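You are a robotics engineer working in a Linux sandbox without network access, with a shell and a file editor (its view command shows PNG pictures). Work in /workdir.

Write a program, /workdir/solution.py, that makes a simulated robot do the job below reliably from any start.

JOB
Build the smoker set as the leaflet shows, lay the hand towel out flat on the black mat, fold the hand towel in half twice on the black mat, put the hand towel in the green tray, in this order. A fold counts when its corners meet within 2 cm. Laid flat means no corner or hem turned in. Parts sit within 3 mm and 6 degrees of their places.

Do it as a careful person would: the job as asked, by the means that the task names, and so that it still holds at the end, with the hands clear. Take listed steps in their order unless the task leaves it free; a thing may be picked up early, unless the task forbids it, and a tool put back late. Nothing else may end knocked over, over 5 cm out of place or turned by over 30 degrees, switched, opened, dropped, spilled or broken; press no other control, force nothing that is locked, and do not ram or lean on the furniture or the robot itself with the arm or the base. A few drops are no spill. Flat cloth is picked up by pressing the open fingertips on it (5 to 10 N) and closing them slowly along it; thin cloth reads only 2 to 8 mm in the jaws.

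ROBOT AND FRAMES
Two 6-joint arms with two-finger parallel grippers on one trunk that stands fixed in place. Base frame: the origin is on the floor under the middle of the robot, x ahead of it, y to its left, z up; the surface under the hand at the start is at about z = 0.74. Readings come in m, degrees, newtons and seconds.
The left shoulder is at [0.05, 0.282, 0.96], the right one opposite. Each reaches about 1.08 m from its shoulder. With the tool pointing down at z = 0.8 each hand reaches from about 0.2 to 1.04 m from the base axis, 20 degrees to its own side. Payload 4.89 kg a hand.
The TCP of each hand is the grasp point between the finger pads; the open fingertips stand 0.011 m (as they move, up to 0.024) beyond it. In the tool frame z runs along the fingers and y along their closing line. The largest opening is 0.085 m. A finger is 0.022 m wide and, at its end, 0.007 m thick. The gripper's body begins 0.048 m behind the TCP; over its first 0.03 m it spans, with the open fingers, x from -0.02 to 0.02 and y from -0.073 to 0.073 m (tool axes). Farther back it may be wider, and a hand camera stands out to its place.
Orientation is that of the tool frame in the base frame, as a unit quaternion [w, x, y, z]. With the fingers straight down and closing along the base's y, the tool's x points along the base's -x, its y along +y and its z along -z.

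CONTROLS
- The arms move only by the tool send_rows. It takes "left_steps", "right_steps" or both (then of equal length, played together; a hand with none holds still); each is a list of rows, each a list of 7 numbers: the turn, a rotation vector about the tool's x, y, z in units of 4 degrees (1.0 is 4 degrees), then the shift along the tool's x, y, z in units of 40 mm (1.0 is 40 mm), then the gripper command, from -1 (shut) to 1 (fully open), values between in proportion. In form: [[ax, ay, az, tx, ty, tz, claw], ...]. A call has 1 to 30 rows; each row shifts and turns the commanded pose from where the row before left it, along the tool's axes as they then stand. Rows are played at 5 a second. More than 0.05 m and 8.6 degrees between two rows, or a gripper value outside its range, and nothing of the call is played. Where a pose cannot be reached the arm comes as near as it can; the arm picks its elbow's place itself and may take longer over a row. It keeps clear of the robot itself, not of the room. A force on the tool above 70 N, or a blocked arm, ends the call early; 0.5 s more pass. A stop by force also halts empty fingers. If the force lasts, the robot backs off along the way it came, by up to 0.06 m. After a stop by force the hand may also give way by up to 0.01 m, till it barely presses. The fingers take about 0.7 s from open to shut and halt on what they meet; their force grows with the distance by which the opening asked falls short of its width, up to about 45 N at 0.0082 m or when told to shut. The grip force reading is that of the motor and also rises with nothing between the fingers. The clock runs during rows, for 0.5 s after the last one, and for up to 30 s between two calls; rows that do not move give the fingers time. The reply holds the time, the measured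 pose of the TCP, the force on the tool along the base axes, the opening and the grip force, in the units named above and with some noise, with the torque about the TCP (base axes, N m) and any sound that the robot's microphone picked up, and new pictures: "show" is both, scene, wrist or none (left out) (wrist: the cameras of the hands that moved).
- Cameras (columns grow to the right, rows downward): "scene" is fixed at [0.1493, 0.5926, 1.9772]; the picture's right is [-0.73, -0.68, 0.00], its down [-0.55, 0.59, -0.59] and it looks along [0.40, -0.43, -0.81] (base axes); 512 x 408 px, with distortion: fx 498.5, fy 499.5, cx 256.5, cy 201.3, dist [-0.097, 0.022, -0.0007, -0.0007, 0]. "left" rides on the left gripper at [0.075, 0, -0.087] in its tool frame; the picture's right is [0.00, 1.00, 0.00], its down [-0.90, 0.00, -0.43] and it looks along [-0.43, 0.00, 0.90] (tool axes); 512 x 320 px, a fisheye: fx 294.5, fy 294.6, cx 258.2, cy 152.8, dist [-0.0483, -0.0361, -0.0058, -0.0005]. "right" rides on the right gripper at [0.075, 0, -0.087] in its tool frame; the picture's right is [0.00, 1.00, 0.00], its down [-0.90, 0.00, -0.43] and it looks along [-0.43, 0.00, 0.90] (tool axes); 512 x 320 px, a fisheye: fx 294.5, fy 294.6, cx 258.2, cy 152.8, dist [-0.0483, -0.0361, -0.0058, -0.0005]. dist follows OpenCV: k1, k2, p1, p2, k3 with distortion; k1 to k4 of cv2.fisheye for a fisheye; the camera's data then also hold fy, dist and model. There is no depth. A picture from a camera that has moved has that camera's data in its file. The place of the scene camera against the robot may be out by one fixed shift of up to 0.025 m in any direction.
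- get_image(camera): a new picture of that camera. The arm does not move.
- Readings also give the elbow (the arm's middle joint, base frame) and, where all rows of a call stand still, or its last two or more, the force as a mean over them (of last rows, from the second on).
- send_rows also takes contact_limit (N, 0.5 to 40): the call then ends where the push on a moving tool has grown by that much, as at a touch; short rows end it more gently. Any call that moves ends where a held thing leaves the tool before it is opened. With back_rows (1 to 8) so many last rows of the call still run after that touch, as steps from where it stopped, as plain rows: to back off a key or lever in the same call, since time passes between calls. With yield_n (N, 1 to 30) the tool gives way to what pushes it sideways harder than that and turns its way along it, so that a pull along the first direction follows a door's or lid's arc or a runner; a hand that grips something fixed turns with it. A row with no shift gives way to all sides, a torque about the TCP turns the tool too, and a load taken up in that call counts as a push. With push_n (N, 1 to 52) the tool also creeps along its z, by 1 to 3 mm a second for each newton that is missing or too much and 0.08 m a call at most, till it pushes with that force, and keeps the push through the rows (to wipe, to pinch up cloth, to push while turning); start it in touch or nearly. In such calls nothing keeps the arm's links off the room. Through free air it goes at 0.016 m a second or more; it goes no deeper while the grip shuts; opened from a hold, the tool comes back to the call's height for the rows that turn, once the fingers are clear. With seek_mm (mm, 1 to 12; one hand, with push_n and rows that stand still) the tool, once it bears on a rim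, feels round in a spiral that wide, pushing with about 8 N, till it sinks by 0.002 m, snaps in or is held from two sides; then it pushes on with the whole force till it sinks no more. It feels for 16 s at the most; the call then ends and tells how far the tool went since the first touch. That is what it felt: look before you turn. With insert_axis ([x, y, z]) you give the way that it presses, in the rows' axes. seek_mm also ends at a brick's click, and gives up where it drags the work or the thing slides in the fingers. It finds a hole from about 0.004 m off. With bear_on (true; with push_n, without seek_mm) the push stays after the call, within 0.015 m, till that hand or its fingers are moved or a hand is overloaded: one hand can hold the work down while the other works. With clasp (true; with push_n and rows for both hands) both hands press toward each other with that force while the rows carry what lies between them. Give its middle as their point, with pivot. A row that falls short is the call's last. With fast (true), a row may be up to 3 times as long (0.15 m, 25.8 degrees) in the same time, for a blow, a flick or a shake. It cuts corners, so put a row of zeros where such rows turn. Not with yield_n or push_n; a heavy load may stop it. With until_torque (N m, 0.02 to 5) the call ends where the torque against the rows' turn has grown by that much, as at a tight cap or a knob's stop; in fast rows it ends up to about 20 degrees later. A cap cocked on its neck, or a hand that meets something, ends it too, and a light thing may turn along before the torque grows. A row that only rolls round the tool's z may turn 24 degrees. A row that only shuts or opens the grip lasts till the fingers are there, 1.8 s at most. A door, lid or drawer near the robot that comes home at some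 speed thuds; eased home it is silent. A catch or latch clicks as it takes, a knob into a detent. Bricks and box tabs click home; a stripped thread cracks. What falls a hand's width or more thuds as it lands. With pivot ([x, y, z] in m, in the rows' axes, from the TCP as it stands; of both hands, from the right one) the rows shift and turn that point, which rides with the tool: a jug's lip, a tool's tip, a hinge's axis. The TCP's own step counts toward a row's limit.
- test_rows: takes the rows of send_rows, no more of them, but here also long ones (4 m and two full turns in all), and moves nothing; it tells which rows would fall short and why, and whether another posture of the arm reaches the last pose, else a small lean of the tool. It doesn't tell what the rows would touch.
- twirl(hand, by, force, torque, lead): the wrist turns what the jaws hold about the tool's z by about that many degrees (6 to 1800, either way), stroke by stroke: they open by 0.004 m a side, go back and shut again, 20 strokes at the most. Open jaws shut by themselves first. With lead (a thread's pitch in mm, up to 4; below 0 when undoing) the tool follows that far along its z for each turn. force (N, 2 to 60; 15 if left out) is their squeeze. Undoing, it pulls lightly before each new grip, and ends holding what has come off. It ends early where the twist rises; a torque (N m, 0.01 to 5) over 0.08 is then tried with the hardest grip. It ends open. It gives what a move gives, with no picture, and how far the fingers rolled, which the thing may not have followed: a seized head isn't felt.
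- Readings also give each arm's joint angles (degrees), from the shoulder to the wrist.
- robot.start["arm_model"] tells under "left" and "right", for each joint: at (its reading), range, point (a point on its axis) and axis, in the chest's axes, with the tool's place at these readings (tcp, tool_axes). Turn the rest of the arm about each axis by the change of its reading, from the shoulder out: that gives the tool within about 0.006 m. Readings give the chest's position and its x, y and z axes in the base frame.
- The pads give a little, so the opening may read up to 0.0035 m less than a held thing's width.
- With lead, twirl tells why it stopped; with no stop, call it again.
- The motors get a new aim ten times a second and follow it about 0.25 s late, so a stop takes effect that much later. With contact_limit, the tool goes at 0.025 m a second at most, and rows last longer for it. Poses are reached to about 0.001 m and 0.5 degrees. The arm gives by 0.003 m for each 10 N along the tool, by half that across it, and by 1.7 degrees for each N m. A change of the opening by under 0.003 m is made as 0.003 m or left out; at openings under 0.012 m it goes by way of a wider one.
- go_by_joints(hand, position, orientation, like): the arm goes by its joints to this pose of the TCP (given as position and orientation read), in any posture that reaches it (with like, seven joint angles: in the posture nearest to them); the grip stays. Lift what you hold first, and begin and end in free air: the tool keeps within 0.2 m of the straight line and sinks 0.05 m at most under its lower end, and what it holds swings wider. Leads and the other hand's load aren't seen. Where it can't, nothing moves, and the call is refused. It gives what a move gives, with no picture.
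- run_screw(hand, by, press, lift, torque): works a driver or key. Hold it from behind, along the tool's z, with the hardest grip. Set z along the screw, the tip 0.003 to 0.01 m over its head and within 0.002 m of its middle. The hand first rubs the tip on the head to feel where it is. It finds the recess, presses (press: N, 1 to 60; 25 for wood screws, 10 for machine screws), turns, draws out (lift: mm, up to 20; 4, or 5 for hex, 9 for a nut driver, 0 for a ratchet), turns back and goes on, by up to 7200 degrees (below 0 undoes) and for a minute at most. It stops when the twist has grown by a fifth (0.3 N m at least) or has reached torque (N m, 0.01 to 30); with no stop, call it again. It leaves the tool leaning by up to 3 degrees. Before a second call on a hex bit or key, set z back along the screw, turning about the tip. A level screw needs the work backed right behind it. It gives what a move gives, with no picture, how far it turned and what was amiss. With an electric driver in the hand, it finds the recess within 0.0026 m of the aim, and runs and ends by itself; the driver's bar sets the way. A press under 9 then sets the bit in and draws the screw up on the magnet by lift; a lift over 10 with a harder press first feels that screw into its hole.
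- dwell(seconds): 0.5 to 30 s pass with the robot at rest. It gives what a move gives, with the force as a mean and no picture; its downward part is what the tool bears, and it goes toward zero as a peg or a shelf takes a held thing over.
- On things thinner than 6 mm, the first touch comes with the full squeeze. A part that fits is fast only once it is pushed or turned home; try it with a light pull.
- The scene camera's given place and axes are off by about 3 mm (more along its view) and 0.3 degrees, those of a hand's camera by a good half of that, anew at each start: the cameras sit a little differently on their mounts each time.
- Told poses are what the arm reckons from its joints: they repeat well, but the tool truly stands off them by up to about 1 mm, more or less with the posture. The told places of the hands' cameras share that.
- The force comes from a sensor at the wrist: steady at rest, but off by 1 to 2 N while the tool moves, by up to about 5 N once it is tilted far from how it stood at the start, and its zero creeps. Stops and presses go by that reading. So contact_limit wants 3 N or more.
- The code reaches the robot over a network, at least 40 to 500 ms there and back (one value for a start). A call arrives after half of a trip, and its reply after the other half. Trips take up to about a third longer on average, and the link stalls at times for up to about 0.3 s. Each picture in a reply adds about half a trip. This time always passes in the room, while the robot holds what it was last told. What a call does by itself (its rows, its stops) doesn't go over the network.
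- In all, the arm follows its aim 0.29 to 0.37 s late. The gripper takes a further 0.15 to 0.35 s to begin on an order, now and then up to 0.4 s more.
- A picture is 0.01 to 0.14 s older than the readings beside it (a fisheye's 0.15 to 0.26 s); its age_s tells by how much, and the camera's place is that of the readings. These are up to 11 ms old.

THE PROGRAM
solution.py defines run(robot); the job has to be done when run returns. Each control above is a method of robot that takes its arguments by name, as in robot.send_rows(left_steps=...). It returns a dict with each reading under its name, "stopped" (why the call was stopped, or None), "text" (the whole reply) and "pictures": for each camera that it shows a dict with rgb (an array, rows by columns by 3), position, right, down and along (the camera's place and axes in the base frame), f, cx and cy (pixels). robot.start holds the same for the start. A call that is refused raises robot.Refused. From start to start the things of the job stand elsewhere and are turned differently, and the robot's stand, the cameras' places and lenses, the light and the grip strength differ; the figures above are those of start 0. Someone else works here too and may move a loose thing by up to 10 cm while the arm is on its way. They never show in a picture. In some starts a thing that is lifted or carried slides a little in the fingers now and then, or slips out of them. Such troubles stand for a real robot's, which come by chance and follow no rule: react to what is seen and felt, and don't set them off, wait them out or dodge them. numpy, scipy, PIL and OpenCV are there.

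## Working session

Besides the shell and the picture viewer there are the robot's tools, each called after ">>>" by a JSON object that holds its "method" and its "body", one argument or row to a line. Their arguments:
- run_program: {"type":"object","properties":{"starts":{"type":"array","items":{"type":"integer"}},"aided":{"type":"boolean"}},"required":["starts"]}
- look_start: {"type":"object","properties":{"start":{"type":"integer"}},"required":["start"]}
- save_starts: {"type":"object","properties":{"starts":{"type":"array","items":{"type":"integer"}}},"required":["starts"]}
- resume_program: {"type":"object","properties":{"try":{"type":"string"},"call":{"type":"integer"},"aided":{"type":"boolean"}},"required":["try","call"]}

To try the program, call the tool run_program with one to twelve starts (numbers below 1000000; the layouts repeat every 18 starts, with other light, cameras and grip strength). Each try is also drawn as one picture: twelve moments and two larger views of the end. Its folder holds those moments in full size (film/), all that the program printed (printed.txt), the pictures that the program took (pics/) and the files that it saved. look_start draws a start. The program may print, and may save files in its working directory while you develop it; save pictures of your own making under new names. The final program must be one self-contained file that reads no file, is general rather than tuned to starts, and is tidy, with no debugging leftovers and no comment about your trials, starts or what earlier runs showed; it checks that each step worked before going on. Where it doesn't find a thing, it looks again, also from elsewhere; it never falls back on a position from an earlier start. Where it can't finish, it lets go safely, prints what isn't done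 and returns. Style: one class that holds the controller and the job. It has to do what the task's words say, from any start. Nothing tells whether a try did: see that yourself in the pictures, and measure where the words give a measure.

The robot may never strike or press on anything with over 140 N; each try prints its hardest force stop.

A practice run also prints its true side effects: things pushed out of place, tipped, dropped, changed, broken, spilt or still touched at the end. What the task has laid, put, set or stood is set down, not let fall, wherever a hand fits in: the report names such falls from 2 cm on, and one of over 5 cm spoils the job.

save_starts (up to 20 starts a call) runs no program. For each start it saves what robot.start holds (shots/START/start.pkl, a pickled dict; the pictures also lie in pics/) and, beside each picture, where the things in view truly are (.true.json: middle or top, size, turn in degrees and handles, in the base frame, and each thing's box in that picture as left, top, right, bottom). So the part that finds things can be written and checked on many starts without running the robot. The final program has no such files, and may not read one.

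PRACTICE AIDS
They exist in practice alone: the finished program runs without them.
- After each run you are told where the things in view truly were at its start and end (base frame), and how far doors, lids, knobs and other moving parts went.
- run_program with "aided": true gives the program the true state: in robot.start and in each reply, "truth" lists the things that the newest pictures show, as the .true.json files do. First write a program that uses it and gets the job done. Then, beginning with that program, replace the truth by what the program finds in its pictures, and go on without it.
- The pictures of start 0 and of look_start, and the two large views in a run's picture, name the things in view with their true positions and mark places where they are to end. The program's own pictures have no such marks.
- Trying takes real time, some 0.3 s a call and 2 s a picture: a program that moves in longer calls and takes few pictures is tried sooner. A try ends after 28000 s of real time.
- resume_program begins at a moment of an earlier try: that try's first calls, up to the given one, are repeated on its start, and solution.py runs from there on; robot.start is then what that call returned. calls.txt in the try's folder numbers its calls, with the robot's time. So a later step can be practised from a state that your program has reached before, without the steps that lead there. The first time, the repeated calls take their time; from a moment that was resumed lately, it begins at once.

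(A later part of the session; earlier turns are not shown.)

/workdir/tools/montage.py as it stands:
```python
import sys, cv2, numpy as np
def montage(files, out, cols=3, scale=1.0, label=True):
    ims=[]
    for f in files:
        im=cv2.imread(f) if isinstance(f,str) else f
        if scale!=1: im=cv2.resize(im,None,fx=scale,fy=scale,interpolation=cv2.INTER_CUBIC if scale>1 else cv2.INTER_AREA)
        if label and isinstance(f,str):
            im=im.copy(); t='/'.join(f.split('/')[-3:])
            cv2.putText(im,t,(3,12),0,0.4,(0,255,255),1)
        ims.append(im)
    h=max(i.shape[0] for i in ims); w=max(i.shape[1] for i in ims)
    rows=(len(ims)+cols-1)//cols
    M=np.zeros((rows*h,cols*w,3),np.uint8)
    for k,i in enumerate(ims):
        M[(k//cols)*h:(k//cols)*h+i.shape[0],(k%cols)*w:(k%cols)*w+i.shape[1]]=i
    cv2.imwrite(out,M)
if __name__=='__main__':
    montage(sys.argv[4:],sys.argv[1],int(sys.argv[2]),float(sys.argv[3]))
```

View /workdir/view/a.png

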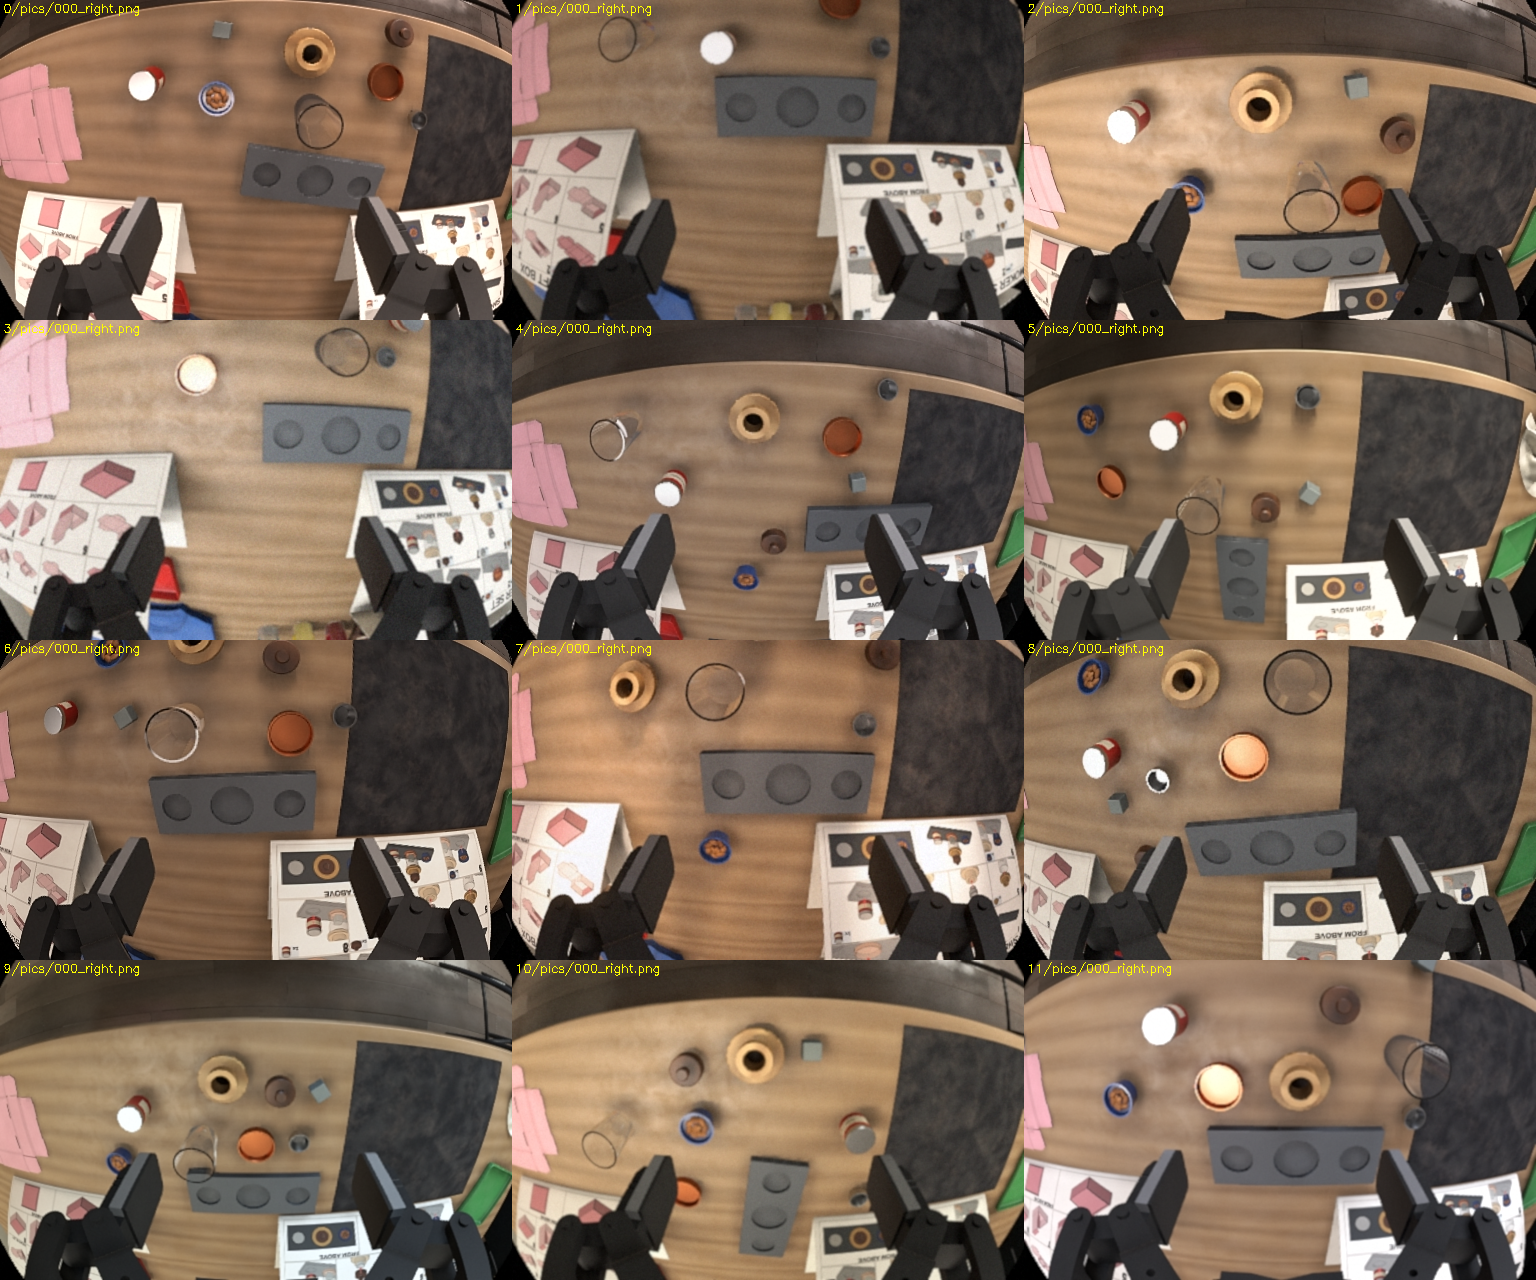

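View /workdir/view/b.png

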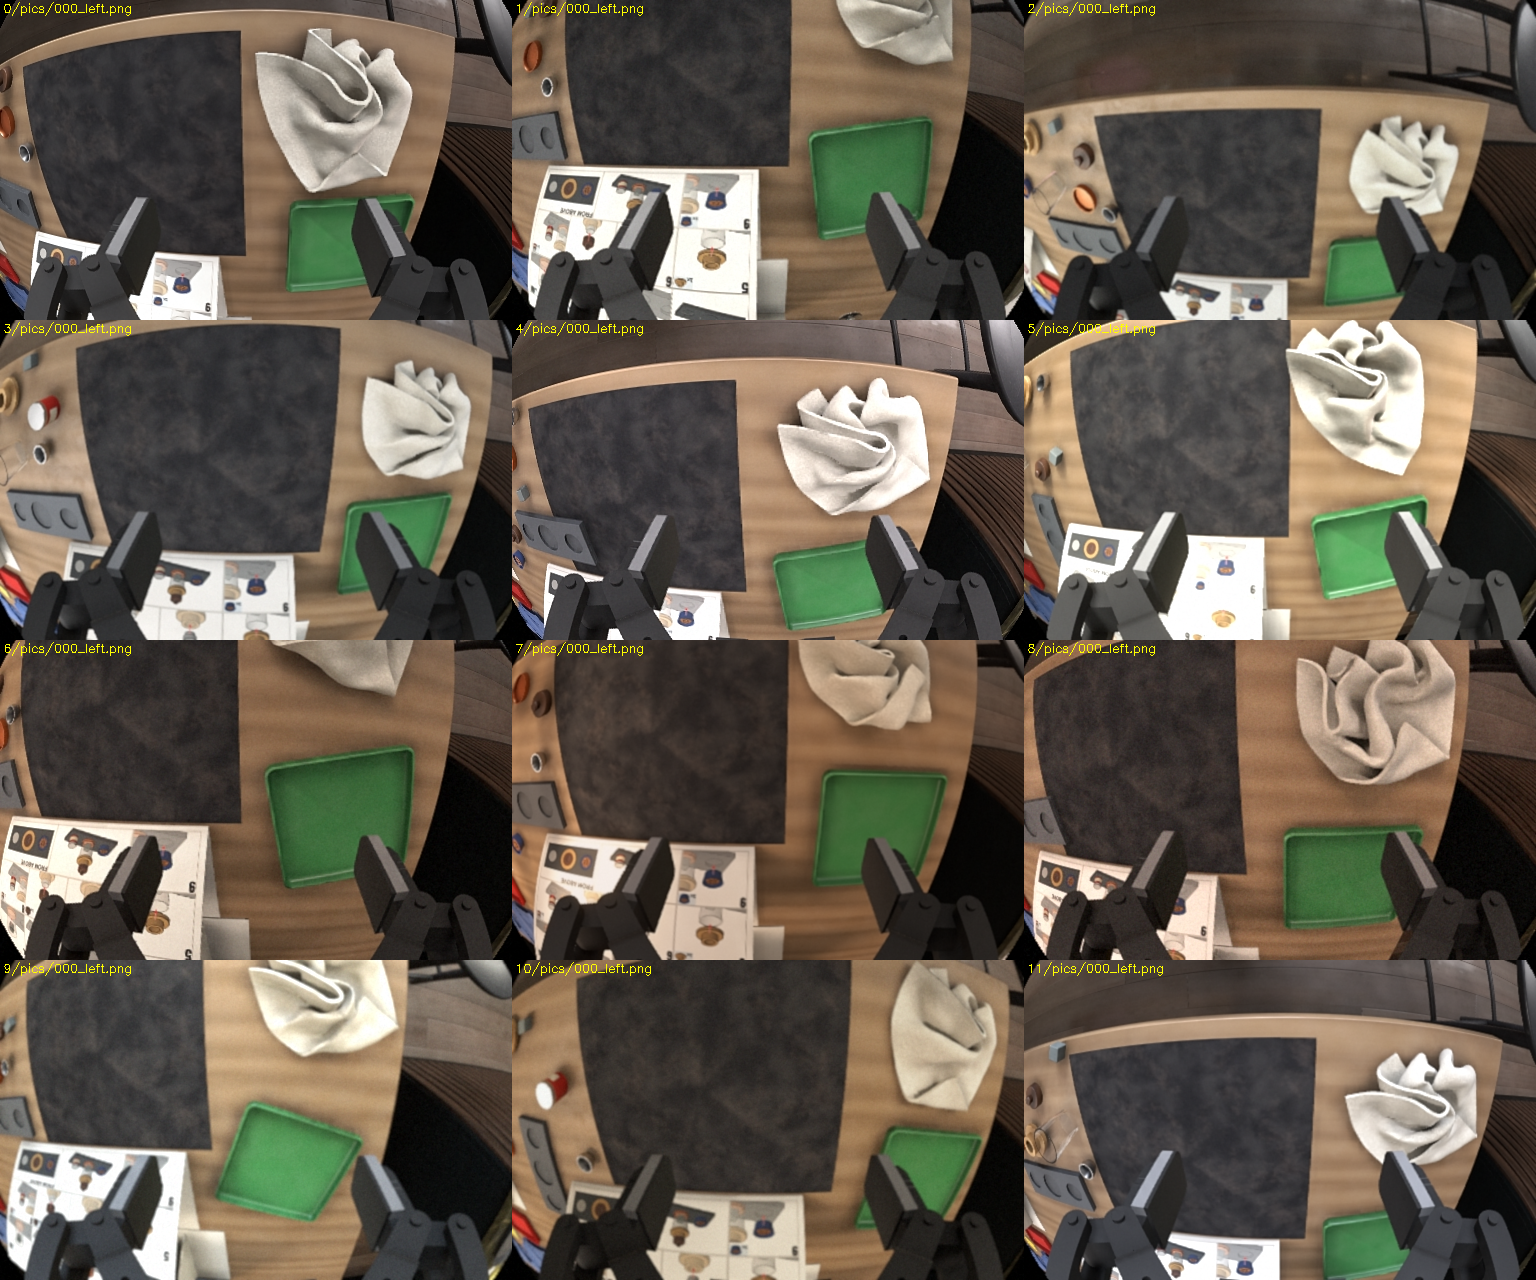

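```bash
cd /workdir; cat > solution.py <<'E'
import numpy as np, os, time, sys
from scipy.spatial.transform import Rotation as Rot
DOWN=np.array([[-1.,0,0],[0,1,0],[0,0,-1]])
def quat(q): return Rot.from_quat([q[1],q[2],q[3],q[0]]).as_matrix()
class C:
    def __init__(s,robot):
        s.r=robot; s.last=robot.start; s.claw={'left':1.,'right':1.}
    def pose(s,h): return np.array(s.last[h+'_position']),quat(s.last[h+'_orientation'])
    def rows(s,h,p1,R1,step=0.04,turn=8):
        p,R=s.pose(h)
        rv=Rot.from_matrix(R.T@R1).as_rotvec()
        n=max(1,int(np.ceil(max(np.linalg.norm(p1-p)/step,np.degrees(np.linalg.norm(rv))/turn))))
        out=[];d=(p1-p)/n
        for i in range(n):
            out.append([*(np.degrees(rv/n)/4),*(R.T@d/0.04),s.claw[h]])
            R=R@Rot.from_rotvec(rv/n).as_matrix()
        return [[float(v) for v in r] for r in out]
    def go(s,h,p,R,**k):
        p=np.array(p,float)
        rows=s.rows(h,p,R)
        t=time.time()
        s.last=s.r.send_rows(**{h+'_steps':rows},**k)
        q,Q=s.pose(h)
        print(h,len(rows),'t',s.last['time'],'err',np.round((q-p)*1000,1),np.round(np.degrees(Rot.from_matrix(R.T@Q).as_rotvec()),2),s.last['stopped'],s.last[h+'_joint angles'],round(time.time()-t,2))
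def run(robot):
    print(os.getcwd(),sys.path,os.listdir('.'),os.path.exists('/workdir/tools/montage.py'))
    print([a for a in dir(robot) if not a.startswith('_')])
    c=C(robot)
    c.claw={'left':1.,'right':1.}
    c.go('left',[0.55,0.45,1.05],DOWN)
    print(c.last['text'])
    R=Rot.from_euler('y',-30,degrees=True).as_matrix()@DOWN
    look=R@np.array([-0.43,0,0.9]); print(look)
    for (y,z,x) in [(-0.14,0.84,0.815),(-0.03,0.84,0.815),(0.08,0.84,0.815),(0.08,0.94,0.88),(-0.03,0.94,0.88),(-0.14,0.94,0.88)]:
        cam=np.array([x,y,z])-look*0.185
        p=cam-R@np.array([0.075,0,-0.087])
        c.go('right',p,R)
        c.last2=robot.get_image(camera='right')
    print(c.last2.keys(), c.last2['text'])
    print(robot.test_rows(right_steps=[[0,0,0,0,0,-3,1],[0,0,0,-20,0,0,1]]))
    c.go('right',[0.55,-0.3,1.05],DOWN,show='both')
E
```

```text
(no output)
```

>>> {"method": "run_program", "body": {
  "starts": [1]
}}

```text
start 1: the program ran to its end; ended at 15 s after 15 calls; force stops 0; side effects: none; picture: runs/002_start1/film.png
truly, at the start (base frame, m): slate serving board middle [0.715, -0.29, 0.747], turned -90.0 degrees; copper coaster middle [0.554, -0.232, 0.748], turned -7.0 degrees; small whisky glass middle [0.595, -0.525, 0.78], turned 121.0 degrees; grey chilling stone middle [0.455, -0.248, 0.752], turned -104.0 degrees; oak smoker top middle [0.506, -0.389, 0.759], turned 176.0 degrees; steel chip basket middle [0.62, -0.174, 0.751], turned 91.0 degrees; walnut smoker lid middle [0.468, -0.184, 0.757], turned -123.0 degrees; red oak chip tin middle [0.624, -0.397, 0.763], turned 145.0 degrees; blue almond dish middle [0.467, -0.538, 0.754], turned -152.0 degrees; hand towel middle [0.52, 0.378, 0.757], its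 own corners [[0.501, 0.424, 0.743], [0.434, 0.347, 0.746], [0.456, 0.289, 0.754], [0.533, 0.421, 0.775]], 35% lying open; black mat top [0.605, 0.045, 0.742], turned -90.0 degrees; tray top [0.798, 0.36, 0.744], turned -81.0 degrees; green tray middle [0.798, 0.36, 0.75], turned -81.0 degrees; leaflet middle [0.874, -0.03, 0.873], turned -90.0 degrees
truly, at the end (base frame, m): slate serving board middle [0.715, -0.29, 0.747], turned -90.0 degrees; copper coaster middle [0.554, -0.232, 0.748], turned -7.0 degrees; small whisky glass middle [0.595, -0.525, 0.78], turned 121.0 degrees; grey chilling stone middle [0.455, -0.248, 0.752], turned -104.0 degrees; oak smoker top middle [0.506, -0.389, 0.759], turned 176.0 degrees; steel chip basket middle [0.62, -0.174, 0.751], turned 91.0 degrees; walnut smoker lid middle [0.468, -0.184, 0.757], turned -123.0 degrees; red oak chip tin middle [0.624, -0.397, 0.763], turned 145.0 degrees; blue almond dish middle [0.467, -0.538, 0.754], turned -152.0 degrees; hand towel middle [0.52, 0.378, 0.757], its own corners [[0.501, 0.424, 0.743], [0.434, 0.347, 0.746], [0.456, 0.289, 0.754], [0.533, 0.421, 0.775]], 35% lying open; black mat top [0.605, 0.045, 0.742], turned -90.0 degrees; tray top [0.798, 0.36, 0.744], turned -81.0 degrees; green tray middle [0.798, 0.36, 0.75], turned -81.0 degrees
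['Refused', 'start']
left 7 t 2.1 err [0.2 0.1 0.2] [ 0.23 -0.11  0.  ] None [-19.5, -1.2, 0.0, 104.9, 103.7, 89.8, -19.5] 1.92
time: 2.1
left_position: [0.5502, 0.4501, 1.0502]
left_orientation: [0.001, 0.0, 1.0, -0.002]
left_wrist_force: [-0.4, -0.5, -0.3]
left_wrist_torque: [0.08, -0.07, 0.01]
left_finger_gap: 0.0851
left_grip_force: 0.0
left_joint angles: [-19.5, -1.2, 0.0, 104.9, 103.7, 89.8, -19.5]
left_elbow: [0.054, 0.4099, 1.385]
right_position: [0.6703, -0.3304, 1.0733]
right_orientation: [0.001, 0.0, 1.0, 0.0]
right_wrist_force: [-0.6, -0.5, 0.3]
right_wrist_torque: [0.09, -0.09, 0.0]
right_finger_gap: 0.0851
right_grip_force: 0.1
right_joint angles: [-4.2, 15.5, 0.0, 82.5, 98.0, 90.0, -4.1]
right_elbow: [0.174, -0.421, 1.3701]
left joints allow a turn about the tool's z of: [150.0, -190.0]
chest position: [0.0001, -0.0, 0.9601]
chest axes: [[1.0, 0.0001, 0.0], [-0.0001, 1.0, 0.0], [0.0, 0.0, 1.0]]
[ 0.82239092  0.         -0.56442286]
right 7 t 5.0 err [ 0.5 -0.5 -0.6] [ 0.11 -0.02 -0.03] None [13.5, 35.0, 0.0, 93.0, 157.3, 96.8, 11.7] 2.61
right 3 t 6.5 err [-0.6 -0.2  0.9] [ 0.25 -0.02  0.05] None [22.6, 40.6, 0.0, 82.2, 150.8, 101.2, 19.8] 1.67
right 3 t 7.8 err [-0.5 -0.1 -0.2] [-0.2  -0.02 -0.3 ] None [30.2, 48.5, 0.0, 67.3, 142.4, 104.4, 26.5] 1.34
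right 3 t 10.0 err [0.3 0.3 0. ] [-0.08 -0.02  0.14] None [28.0, 52.2, 0.0, 45.2, 124.4, 103.5, 24.9] 1.83
right 3 t 11.3 err [0.1 0.2 0.6] [-0.19 -0.13  0.17] None [20.6, 42.1, 0.0, 63.7, 134.4, 99.9, 18.2] 1.61
right 3 t 12.7 err [-0.4 -0.3 -0.4] [ 0.22  0.09 -0.06] None [12.4, 35.5, 0.0, 75.3, 140.0, 96.4, 10.7] 1.28
dict_keys(['stopped', 'text', 'taken', 'pictures']) taken
{'stopped': None, 'text': 'right hand would fall short: row 2 (row 2: joint 3 at its end (1 is at the shoulder); short by 0.612 m and 0.0 degrees; no clear posture reaches the last pose from here)', 'right hand would fall short': 'row 2 (row 2: joint 3 at its end (1 is at the shoulder); short by 0.612 m and 0.0 degrees; no clear posture reaches the last pose from here)', 'pictures': {}}
right 9 t 15.3 err [0.1 0.  1.8] [-0.23 -0.23 -0.23] None [-1.7, 0.6, 0.0, 102.9, 103.7, 89.8, -1.9] 4.0
```

```bash
cd /workdir; ls -la runs/002_start1 runs/002_start1/pics; cat runs/002_start1/calls.txt | cut -c1-200 | head; python3 - <<'E'
import glob,cv2,sys
sys.path.insert(0,'tools')
from montage import montage
fs=sorted(glob.glob('runs/002_start1/pics/*right.png'))
print(fs)
ims=[cv2.rotate(cv2.imread(f),cv2.ROTATE_180) for f in fs]
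if len(ims)>7: ims=ims[1:]
montage([ims[i] for i in (3,4,5,2,1,0)],'view/a.png',3,1.3)
E
```

```text
runs/002_start1:
total 1144
drwxr-xr-x 4 agent agent    4096 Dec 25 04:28 .
drwxr-xr-x 3 agent agent    4096 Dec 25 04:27 ..
-rw-r--r-- 1 agent agent     284 Jan  1  1970 calls.txt
drwxr-xr-x 2 agent agent    4096 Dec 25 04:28 film
-rw-r--r-- 1 agent agent 1141653 Jan  1  1970 film.png
drwxr-xr-x 2 agent agent    4096 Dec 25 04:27 pics
-rw-r--r-- 1 agent agent    2630 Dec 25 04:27 printed.txt
-rw-r--r-- 1 agent agent    2059 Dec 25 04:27 solution.py

runs/002_start1/pics:
total 2828
drwxr-xr-x 2 agent agent   4096 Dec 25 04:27 .
drwxr-xr-x 4 agent agent   4096 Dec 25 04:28 ..
-rw-r--r-- 1 agent agent    273 Jan  1  1970 000_left.json
-rw-r--r-- 1 agent agent 244028 Jan  1  1970 000_left.png
-rw-r--r-- 1 agent agent    275 Jan  1  1970 000_right.json
-rw-r--r-- 1 agent agent 237519 Jan  1  1970 000_right.png
-rw-r--r-- 1 agent agent    276 Jan  1  1970 000_scene.json
-rw-r--r-- 1 agent agent 326093 Jan  1  1970 000_scene.png
-rw-r--r-- 1 agent agent    277 Jan  1  1970 003_right.json
-rw-r--r-- 1 agent agent 241799 Jan  1  1970 003_right.png
-rw-r--r-- 1 agent agent    274 Jan  1  1970 006_right.json
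-rw-r--r-- 1 agent agent 243167 Jan  1  1970 006_right.png
-rw-r--r-- 1 agent agent    273 Jan  1  1970 008_right.json
-rw-r--r-- 1 agent agent 241471 Jan  1  1970 008_right.png
-rw-r--r-- 1 agent agent    273 Jan  1  1970 010_right.json
-rw-r--r-- 1 agent agent 244014 Jan  1  1970 010_right.png
-rw-r--r-- 1 agent agent    273 Jan  1  1970 013_right.json
-rw-r--r-- 1 agent agent 245491 Jan  1  1970 013_right.png
-rw-r--r-- 1 agent agent    276 Jan  1  1970 015_right.json
-rw-r--r-- 1 agent agent 243652 Jan  1  1970 015_right.png
-rw-r--r-- 1 agent agent    273 Jan  1  1970 017_right.json
-rw-r--r-- 1 agent agent 235853 Jan  1  1970 017_right.png
-rw-r--r-- 1 agent agent    277 Jan  1  1970 017_scene.json
-rw-r--r-- 1 agent agent 323235 Jan  1  1970 017_scene.png
1 2.1 s send_rows
2 5.0 s send_rows
3 5.0 s get_image
4 6.5 s send_rows
5 6.5 s get_image
6 7.8 s send_rows
7 7.8 s get_image
8 10.0 s send_rows
9 10.0 s get_image
10 11.3 s send_rows
['runs/002_start1/pics/000_right.png', 'runs/002_start1/pics/003_right.png', 'runs/002_start1/pics/006_right.png', 'runs/002_start1/pics/008_right.png', 'runs/002_start1/pics/010_right.png', 'runs/002_start1/pics/013_right.png', 'runs/002_start1/pics/015_right.png', 'runs/002_start1/pics/017_right.png']
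```

View /workdir/view/a.png

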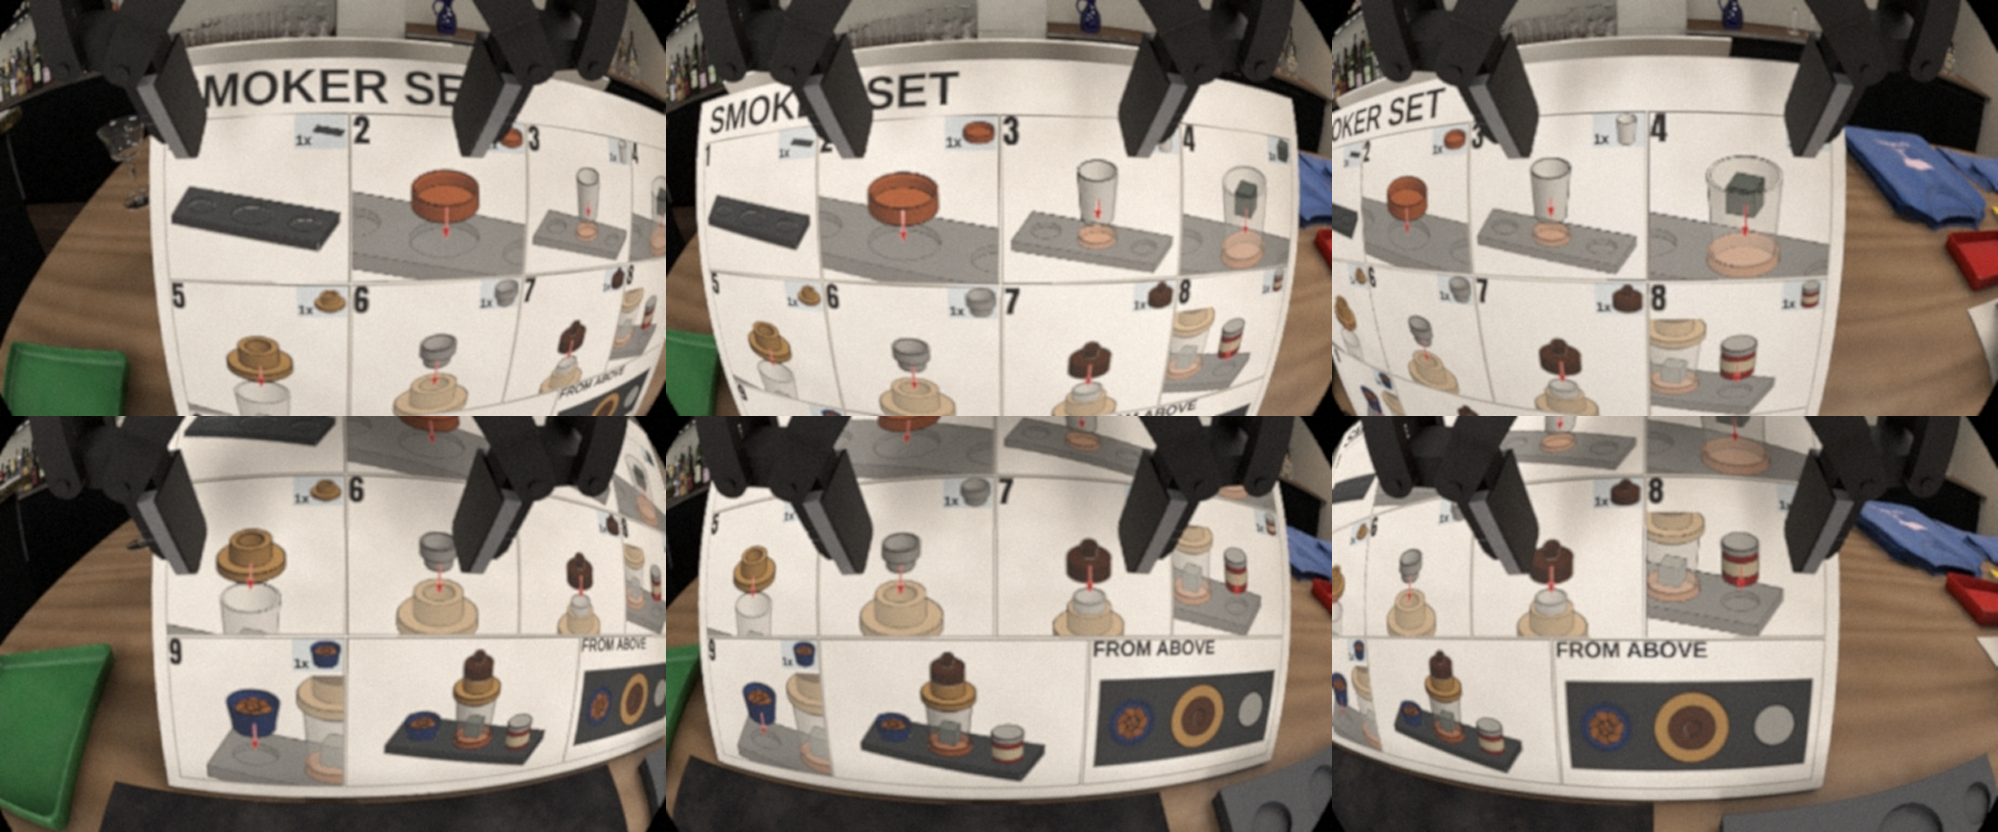

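```bash
cd /workdir
cat > lib.py <<'E'
import numpy as np, os, time, sys, pickle, cv2
from scipy.spatial.transform import Rotation as Rot
DOWN=np.array([[-1.,0,0],[0,1,0],[0,0,-1]])
def quat(q): return Rot.from_quat([q[1],q[2],q[3],q[0]]).as_matrix()
def rz(a): return Rot.from_euler('z',a,degrees=True).as_matrix()
def rv(v): return Rot.from_rotvec(np.radians(v)).as_matrix()
def ori(yaw=0,tilt=0,toward=0):
    """fingers down, turned by yaw, then leaned so that the fingers point toward azimuth `toward`"""
    ax=np.array([np.sin(np.radians(toward)),-np.cos(np.radians(toward)),0])
    return rv(ax*tilt)@rz(yaw)@DOWN
def tip(gap): return 0.011+np.sqrt(.0575**2-(gap/2-.0055)**2)-.044
def claw(gap): return float(np.clip(gap/0.085*2-1,-1,1))
class C:
    def __init__(s,robot):
        s.r=robot; s.last=robot.start; s.gap={h:(0.085 if s.last[h+'_finger_gap']>0.08 else (0 if s.last[h+'_finger_gap']<0.012 else s.last[h+'_finger_gap'])) for h in ('left','right')}; s.n=0; s.t0=time.time(); s.truth={}
        s.note(robot.start)
    def note(s,r):
        for t in r.get('truth') or []:
            s.truth[t['name']]=t
    def pose(s,h): return np.array(s.last[h+'_position']),quat(s.last[h+'_orientation'])
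    def rows(s,h,way):
        p,R=s.pose(h); out=[]
        for p1,R1,g in way:
            out.append([float(v) for v in (*(np.degrees(Rot.from_matrix(R.T@R1).as_rotvec())/4),*(R.T@(p1-p)/0.04),claw(g))])
            p,R=p1,R1
        return out
    def path(s,legs,step=0.04,turn=8,n=None):
        """legs: list of {hand:(p,R,gap)}"""
        hands=sorted({h for l in legs for h in l if h in('left','right')}); cur={h:(*s.pose(h),s.gap[h]) for h in hands}; way={h:[] for h in hands}
        for l in legs:
            tg={}
            for h in hands:
                t=list(l.get(h,cur[h]))+[None]*2
                tg[h]=(cur[h][0] if t[0] is None else np.array(t[0],float),cur[h][1] if t[1] is None else t[1],cur[h][2] if t[2] is None else t[2])
            k=l.get('n') or n or max(1,*[int(np.ceil(max(np.linalg.norm(tg[h][0]-cur[h][0])/l.get('step',step),np.degrees(Rot.from_matrix(cur[h][1].T@tg[h][1]).magnitude())/turn)-1e-6)) for h in hands])
            for h in hands:
                r=Rot.from_matrix(cur[h][1].T@tg[h][1]).as_rotvec()
                for i in range(1,k+1):
                    f=i/k
                    way[h].append((cur[h][0]+(tg[h][0]-cur[h][0])*f,cur[h][1]@Rot.from_rotvec(r*f).as_matrix(),cur[h][2]+(tg[h][2]-cur[h][2])*f))
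            cur=tg
        return way
    def play(s,legs,step=0.04,turn=8,n=None,show=None,**k):
        way=s.path(legs,step,turn,n); N=len(next(iter(way.values()))); t=time.time()
        for i in range(0,N,30):
            kk=dict(k)
            if show and i+30>=N: kk['show']=show
            s.last=s.r.send_rows(**{h+'_steps':s.rows(h,w[i:i+30]) for h,w in way.items()},**kk)
            for h,w in way.items(): s.gap[h]=w[i:i+30][-1][2]
            s.note(s.last)
            if s.last['stopped']: break
        for h,w in way.items():
            q,Q=s.pose(h)
            print(h[0],N,'t',s.last['time'],'p',np.round(q,4),'err',np.round((q-w[-1][0])*1000,1),round(np.degrees(Rot.from_matrix(w[-1][1].T@Q).magnitude()),1),'F',s.last[h+'_wrist_force'],'gap',s.last[h+'_finger_gap'],s.last[h+'_grip_force'],s.last['stopped'] or '',[v for kx,v in s.last.items() if 'sound' in kx or 'heard' in kx] or '','rt',round(time.time()-t,1))
        return s.last
    def go(s,h,p=None,R=None,gap=None,**k): return s.play([{h:(p,R,gap)}],**k)
    def look(s,cam):
        r=s.r.get_image(camera=cam); s.note(r); return r['pictures'][cam]
def project(pic,P):
    P=np.asarray(P,float); d=P-np.asarray(pic['position'])
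    x,y,z=d@np.asarray(pic['right']),d@np.asarray(pic['down']),d@np.asarray(pic['along']); k=pic['dist']
    if pic['model']=='fisheye':
        r=np.hypot(x,y)+1e-12; t=np.arctan2(r,z); t2=t*t
        m=t*(1+t2*(k[0]+t2*(k[1]+t2*(k[2]+t2*k[3]))))/r; u,v=x*m,y*m
    else:
        x,y=x/z,y/z; r2=x*x+y*y; m=1+r2*(k[0]+r2*(k[1]+r2*k[4]))
        u=x*m+2*k[2]*x*y+k[3]*(r2+2*x*x); v=y*m+k[2]*(r2+2*y*y)+2*k[3]*x*y
    return np.stack([pic['f']*u+pic['cx'],pic['fy']*v+pic['cy']],-1)
def load(png):
    import json
    p=json.load(open(png[:-4]+'.json')); p['rgb']=cv2.imread(png)[...,::-1].copy()
    for k in('position','right','down','along','dist'): p[k]=np.array(p[k])
    return p
def plane(pic,c,u,v,hw,hh,res):
    a=np.arange(-hw,hw+1e-9,res); b=np.arange(-hh,hh+1e-9,res)
    P=np.asarray(c)+a[None,:,None]*np.asarray(u)+b[:,None,None]*np.asarray(v)
    m=project(pic,P).astype(np.float32)
    return cv2.remap(pic['rgb'],m[...,0],m[...,1],cv2.INTER_CUBIC)
E
cat > solution.py <<'E'
import sys; sys.path.insert(0,'/workdir')
from lib import *
def run(robot):
    c=C(robot)
    print(type(robot.start['truth']))
    c.go('left',[0.55,0.45,1.05],DOWN)
    c.go('right',[0.62,-0.33,1.05],DOWN,show='both')
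    T=dict(c.truth)
    for name in ['copper coaster','small whisky glass','oak smoker top','steel chip basket','walnut smoker lid','red oak chip tin','blue almond dish']:
        p=np.array(T[name]['centre'])
        R=ori(0,35,0)
        look=R@np.array([-0.43,0,0.9])
        cam=p-look*0.25
        q=cam-R@np.array([0.075,0,-0.087])
        c.play([{'right':(q+[0,0,0.05],R)},{'right':(q,R)},{'n':2}],show='wrist')
        c.play([{'right':(q+[0,0,0.08],R)},{'right':(p+[0,0,0.11],DOWN)},{'n':2}],show='wrist')
        c.go('right',p+[0,0,0.16])
    b=T['slate serving board']; a=np.radians(b['yaw'])
    for k in(-0.078,0,0.078):
        p=np.array(b['centre'])+k*np.array([np.cos(a),np.sin(a),0])
        c.play([{'right':(p+[0,0,0.13],DOWN)},{'n':2}],show='wrist')
E
```

```text
(no output)
```

>>> {"method": "run_program", "body": {
  "starts": [0,7],
  "aided": true
}}

```text
start 0: the program ran to its end; ended at 60 s after 26 calls; force stops 0; side effects: none; picture: runs/003_start0/film.png
truly, at the start (base frame, m): slate serving board middle [0.844, -0.32, 0.747], turned -100.0 degrees; copper coaster middle [0.674, -0.216, 0.748], turned 95.0 degrees; small whisky glass middle [0.725, -0.334, 0.78], turned -87.0 degrees; grey chilling stone middle [0.605, -0.462, 0.752], turned -10.0 degrees; oak smoker top middle [0.637, -0.341, 0.759], turned -89.0 degrees; steel chip basket middle [0.73, -0.151, 0.751], turned -5.0 degrees; walnut smoker lid middle [0.593, -0.198, 0.757], turned 5.0 degrees; red oak chip tin middle [0.673, -0.575, 0.763], turned 80.0 degrees; blue almond dish middle [0.702, -0.472, 0.754], turned -74.0 degrees; hand towel middle [0.672, 0.35, 0.757], its own corners [[0.653, 0.395, 0.743], [0.581, 0.327, 0.745], [0.612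, 0.242, 0.75], [0.725, 0.366, 0.769]], 41% lying open; black mat top [0.755, 0.045, 0.742], turned -90.0 degrees; tray top [0.905, 0.388, 0.744], turned -88.0 degrees; green tray middle [0.905, 0.388, 0.75], turned -88.0 degrees
truly, at the end (base frame, m): slate serving board middle [0.844, -0.32, 0.747], turned -100.0 degrees; copper coaster middle [0.674, -0.216, 0.748], turned 95.0 degrees; small whisky glass middle [0.725, -0.334, 0.78], turned -87.0 degrees; grey chilling stone middle [0.605, -0.462, 0.752], turned -10.0 degrees; oak smoker top middle [0.637, -0.341, 0.759], turned -89.0 degrees; steel chip basket middle [0.73, -0.151, 0.751], turned -5.0 degrees; walnut smoker lid middle [0.593, -0.198, 0.757], turned 5.0 degrees; red oak chip tin middle [0.673, -0.575, 0.763], turned 80.0 degrees; blue almond dish middle [0.702, -0.472, 0.754], turned -74.0 degrees; hand towel middle [0.672, 0.35, 0.757], its own corners [[0.653, 0.395, 0.743], [0.581, 0.327, 0.745], [0.612, 0.242, 0.75], [0.725, 0.366, 0.769]], 41% lying open; black mat top [0.755, 0.045, 0.742], turned -90.0 degrees; tray top [0.905, 0.388, 0.744], turned -88.0 degrees; leaflet middle [0.994, -0.76, 0.873], turned -90.0 degrees; pink gift box inner wall middle [0.74, -0.771, 0.741], turned to -0.0 degrees (shut 90.0, open 0.0); leaflet middle [1.024, -0.03, 0.873], turned -90.0 degrees; pink gift box wall top middle [0.74, -0.8, 0.741], turned to -0.0 degrees (shut 90.0, open 0.0)
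truly, parts that move: pink gift box inner wall turns from 90 (shut) to 0 (open) degrees: -0 at the start, -0 to -0 on the way, -0 at the end; pink gift box right front ear turns from 90 (shut) to 0 (open) degrees: -0 at the start, -0 to -0 on the way, -0 at the end; pink gift box wall top turns from 90 (shut) to 0 (open) degrees: -0 at the start, -0 to -0 on the way, -0 at the end; pink gift box front wall turns from 90 (shut) to 0 (open) degrees: -0 at the start, -0 to -0 on the way, -0 at the end
0.7, 1.9, 1.8] gap 0.0851 0.0   rt 5.5
r 9 t 9.6 p [ 0.6745 -0.2164  0.8577] err [ 0.5 -0.4 -0.3] 0.4 F [0.3, 0.2, 0.0] gap 0.0851 0.1   rt 4.6
r 2 t 11.0 p [ 0.6733 -0.2158  0.9084] err [-0.7  0.2  0.4] 0.0 F [0.0, -0.3, -0.3] gap 0.0851 0.0   rt 1.8
r 9 t 13.7 p [ 0.6191 -0.3343  0.8744] err [-0.1 -0.3 -0. ] 0.5 F [-0.8, 2.4, 2.0] gap 0.0851 0.0   rt 4.6
r 10 t 16.7 p [ 0.7255 -0.3344  0.8904] err [ 0.5 -0.4  0.4] 0.3 F [-0.4, 0.1, 0.0] gap 0.0851 0.0   rt 4.6
r 2 t 18.1 p [ 0.7244 -0.3337  0.9395] err [-0.6  0.3 -0.5] 0.1 F [0.1, -0.5, 0.1] gap 0.0851 0.1   rt 1.8
r 9 t 20.8 p [ 0.5306 -0.3407  0.854 ] err [-0.6  0.3  0.6] 0.1 F [-0.9, 2.5, 2.0] gap 0.0851 0.1   rt 4.3
r 9 t 23.5 p [ 0.638  -0.3414  0.8686] err [ 1.  -0.4 -0.4] 0.3 F [0.0, 0.4, 0.1] gap 0.0851 0.2   rt 4.1
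r 2 t 24.9 p [ 0.6362 -0.3413  0.9191] err [-0.8 -0.3  0.1] 0.1 F [-0.2, 0.4, 0.1] gap 0.0851 0.1   rt 1.8
r 9 t 27.5 p [ 0.6248 -0.1505  0.846 ] err [0.6 0.5 0.6] 0.4 F [-0.9, 2.4, 1.8] gap 0.0851 0.0   rt 4.4
r 9 t 30.3 p [ 0.7298 -0.1506  0.8612] err [-0.2  0.4  0.2] 0.4 F [-0.7, 0.1, 0.1] gap 0.0851 0.0   rt 4.4
r 2 t 31.7 p [ 0.7299 -0.1507  0.9105] err [-0.1  0.3 -0.5] 0.1 F [0.3, 0.4, -0.2] gap 0.0851 0.0   rt 2.1
r 11 t 34.8 p [ 0.4869 -0.1976  0.8521] err [-0.3  0.4  0.7] 0.1 F [-0.8, 2.4, 1.6] gap 0.0851 0.1   rt 4.4
r 9 t 37.5 p [ 0.593  -0.1981  0.8666] err [ 0.  -0.1 -0.4] 0.1 F [-0.4, 0.4, -0.1] gap 0.0851 0.0   rt 4.0
r 2 t 38.9 p [ 0.5927 -0.1981  0.9177] err [-0.3 -0.1  0.7] 0.1 F [-0.3, 0.2, 0.1] gap 0.0851 0.1   rt 1.9
r 14 t 42.5 p [ 0.5682 -0.5751  0.8579] err [ 1.  -0.1  0.5] 0.3 F [-0.8, 2.2, 2.1] gap 0.0851 0.1   rt 5.7
r 9 t 45.3 p [ 0.6735 -0.5755  0.8728] err [ 0.5 -0.5 -0.2] 0.3 F [-0.2, 0.2, 0.4] gap 0.0851 0.1   rt 4.6
r 2 t 46.7 p [ 0.673  -0.5748  0.9226] err [ 0.   0.2 -0.4] 0.0 F [-0.7, 0.5, 0.6] gap 0.0851 0.2   rt 1.7
r 9 t 49.4 p [ 0.595  -0.4719  0.8491] err [-1.2  0.1  0.7] 0.3 F [-0.8, 2.7, 1.9] gap 0.0851 0.2   rt 4.3
r 9 t 52.1 p [ 0.7024 -0.4719  0.8638] err [ 0.4  0.1 -0.2] 0.3 F [-0.5, 0.1, 0.7] gap 0.0851 0.1   rt 4.4
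r 2 t 53.5 p [ 0.7021 -0.4722  0.9139] err [ 0.1 -0.2 -0.1] 0.0 F [-0.9, 0.0, -0.3] gap 0.0851 0.1   rt 1.3
r 9 t 56.1 p [ 0.8572 -0.2436  0.8771] err [-0.3 -0.4  0.1] 0.2 F [-0.6, 0.3, 0.1] gap 0.0851 0.0   rt 3.7
r 4 t 57.9 p [ 0.8443 -0.3201  0.8771] err [ 0.3 -0.1  0.1] 0.2 F [-0.2, 0.1, 0.6] gap 0.0851 0.1   rt 3.2
r 4 t 59.7 p [ 0.831  -0.3969  0.8773] err [ 0.5 -0.1  0.3] 0.5 F [-0.1, 0.0, 0.4] gap 0.0851 0.0   rt 3.0

start 7: the program ran to its end; ended at 52 s after 26 calls; force stops 0; side effects: none; picture: runs/003_start7/film.png
truly, at the start (base frame, m): slate serving board middle [0.712, -0.285, 0.747], turned -90.0 degrees; copper coaster middle [0.479, -0.243, 0.748], turned 157.0 degrees; small whisky glass middle [0.579, -0.366, 0.78], turned 156.0 degrees; grey chilling stone middle [0.434, -0.368, 0.752], turned 95.0 degrees; oak smoker top middle [0.566, -0.494, 0.759], turned 24.0 degrees; steel chip basket middle [0.624, -0.19, 0.751], turned 3.0 degrees; walnut smoker lid middle [0.527, -0.165, 0.757], turned 2.0 degrees; red oak chip tin middle [0.501, -0.321, 0.763], turned 0.0 degrees; blue almond dish middle [0.814, -0.392, 0.754], turned -18.0 degrees; hand towel middle [0.516, 0.329, 0.76], its own corners [[0.492, 0.374, 0.743], [0.446, 0.267, 0.746], [0.474, 0.233, 0.772], [0.505, 0.372, 0.772]], 30% lying open; black mat top [0.605, 0.045, 0.742], turned -90.0 degrees; tray top [0.752, 0.368, 0.744], turned -90.0 degrees; green tray middle [0.752, 0.368, 0.75], turned -90.0 degrees; leaflet middle [0.874, -0.03, 0.873], turned -90.0 degrees
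truly, at the end (base frame, m): slate serving board middle [0.712, -0.285, 0.747], turned -90.0 degrees; copper coaster middle [0.479, -0.243, 0.748], turned 157.0 degrees; small whisky glass middle [0.579, -0.366, 0.78], turned 156.0 degrees; grey chilling stone middle [0.434, -0.368, 0.752], turned 95.0 degrees; oak smoker top middle [0.566, -0.494, 0.759], turned 24.0 degrees; steel chip basket middle [0.624, -0.19, 0.751], turned 3.0 degrees; walnut smoker lid middle [0.527, -0.165, 0.757], turned 2.0 degrees; red oak chip tin middle [0.501, -0.321, 0.763], turned 0.0 degrees; blue almond dish middle [0.814, -0.392, 0.754], turned -18.0 degrees; hand towel middle [0.516, 0.329, 0.76], its own corners [[0.492, 0.374, 0.743], [0.446, 0.267, 0.746], [0.474, 0.233, 0.772], [0.505, 0.372, 0.772]], 30% lying open; black mat top [0.605, 0.045, 0.742], turned -90.0 degrees; tray top [0.752, 0.368, 0.744], turned -90.0 degrees; leaflet middle [0.874, -0.03, 0.873], turned -90.0 degrees; green tray middle [0.752, 0.368, 0.75], turned -90.0 degrees; leaflet middle [0.844, -0.76, 0.873], turned -90.0 degrees; pink gift box inner wall middle [0.59, -0.771, 0.741], turned to -0.0 degrees (shut 90.0, open 0.0)
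truly, parts that move: pink gift box inner wall turns from 90 (shut) to 0 (open) degrees: -0 at the start, -0 to -0 on the way, -0 at the end; pink gift box wall top turns from 90 (shut) to 0 (open) degrees: -0 at the start, -0 to -0 on the way, -0 at the end; pink gift box right front ear turns from 90 (shut) to 0 (open) degrees: -0 at the start, -0 to -0 on the way, -0 at the end; pink gift box front wall turns from 90 (shut) to 0 (open) degrees: -0 at the start, -0 to -0 on the way, -0 at the end
7] 0.6 F [2.2, 0.5, -0.2] gap 0.0853 0.0   rt 4.7
r 8 t 7.9 p [ 0.479  -0.2427  0.8575] err [ 0.   0.3 -0.5] 0.3 F [0.1, 0.2, 0.1] gap 0.0853 0.1   rt 4.2
r 2 t 9.1 p [ 0.4788 -0.2426  0.9086] err [-0.2  0.4  0.6] 0.0 F [0.4, 0.0, -0.4] gap 0.0853 0.0   rt 1.5
r 9 t 11.7 p [ 0.4738 -0.3669  0.8743] err [ 0.6 -0.9 -0.1] 0.4 F [1.9, 0.5, 0.2] gap 0.0853 0.0   rt 5.3
r 10 t 14.4 p [ 0.5787 -0.365   0.8901] err [-0.3  1.   0.1] 0.2 F [-0.1, -0.2, 0.0] gap 0.0853 0.1   rt 4.6
r 2 t 15.6 p [ 0.5789 -0.3665  0.9396] err [-0.1 -0.5 -0.4] 0.2 F [0.3, 0.1, -0.2] gap 0.0853 0.1   rt 1.8
r 9 t 18.2 p [ 0.4604 -0.4937  0.8541] err [0.2 0.3 0.7] 0.3 F [1.7, 0.1, 0.5] gap 0.0853 0.0   rt 4.5
r 9 t 20.8 p [ 0.5657 -0.4937  0.8689] err [-0.3  0.3 -0.1] 0.4 F [0.3, -0.1, 0.2] gap 0.0853 0.0   rt 4.6
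r 2 t 22.0 p [ 0.566  -0.4943  0.9183] err [ 0.  -0.3 -0.7] 0.1 F [0.2, -0.1, -0.4] gap 0.0853 0.0   rt 1.7
r 12 t 25.2 p [ 0.5188 -0.1906  0.8455] err [ 0.6 -0.6  0.1] 0.3 F [2.0, 0.4, 0.0] gap 0.0853 0.1   rt 5.1
r 9 t 27.8 p [ 0.6238 -0.1895  0.8608] err [-0.2  0.5 -0.2] 0.0 F [-0.4, 0.2, 0.0] gap 0.0853 0.0   rt 4.5
r 2 t 28.9 p [ 0.624  -0.1908  0.9107] err [ 0.  -0.8 -0.3] 0.1 F [0.3, -0.1, -0.4] gap 0.0853 0.1   rt 1.9
r 10 t 31.7 p [ 0.4213 -0.165   0.8527] err [0.1 0.  1.3] 0.2 F [1.9, 0.3, 0.5] gap 0.0853 0.1   rt 4.6
r 9 t 34.3 p [ 0.5266 -0.1652  0.8667] err [-0.4 -0.2 -0.3] 0.3 F [0.0, -0.1, 0.3] gap 0.0853 0.1   rt 4.5
r 2 t 35.5 p [ 0.5272 -0.1646  0.9161] err [ 0.2  0.4 -0.9] 0.2 F [0.2, -0.2, -0.5] gap 0.0853 0.0   rt 1.5
r 10 t 37.4 p [ 0.4032 -0.3107  0.9094] err [ 8.  10.3 52. ] 2.6 F [2.1, 0.4, 0.4] gap 0.0853 0.1   rt 3.3
r 8 t 38.4 p [ 0.4017 -0.3123  0.9156] err [-99.3   8.7  42.6] 33.1 F [1.6, 0.3, -0.2] gap 0.0853 0.0   rt 2.5
r 3 t 39.8 p [ 0.5009 -0.3213  0.923 ] err [-0.1 -0.3  0. ] 0.1 F [1.7, 0.1, -0.3] gap 0.0853 0.0   rt 1.7
r 10 t 42.6 p [ 0.7082 -0.3928  0.8495] err [-0.  -0.8  1.1] 0.2 F [1.8, 0.2, 0.5] gap 0.0853 0.0   rt 5.6
r 9 t 45.1 p [ 0.8138 -0.3927  0.8636] err [-0.2 -0.7 -0.4] 0.4 F [0.4, 0.0, -0.1] gap 0.0853 0.1   rt 4.4
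r 2 t 46.3 p [ 0.8141 -0.392   0.9142] err [0.1 0.  0.2] 0.1 F [-0.2, 0.1, -0.4] gap 0.0853 0.0   rt 1.7
r 8 t 48.7 p [ 0.7121 -0.2068  0.8774] err [0.1 0.2 0.4] 0.3 F [0.4, -0.3, 0.1] gap 0.0853 0.2   rt 4.1
r 4 t 50.3 p [ 0.7117 -0.2851  0.8768] err [-0.3 -0.1 -0.2] 0.4 F [0.3, 0.2, 0.2] gap 0.0853 0.0   rt 3.2
r 4 t 51.9 p [ 0.7121 -0.363   0.8774] err [0.1 0.  0.4] 0.3 F [0.1, 0.1, -0.1] gap 0.0853 0.1   rt 3.1
```

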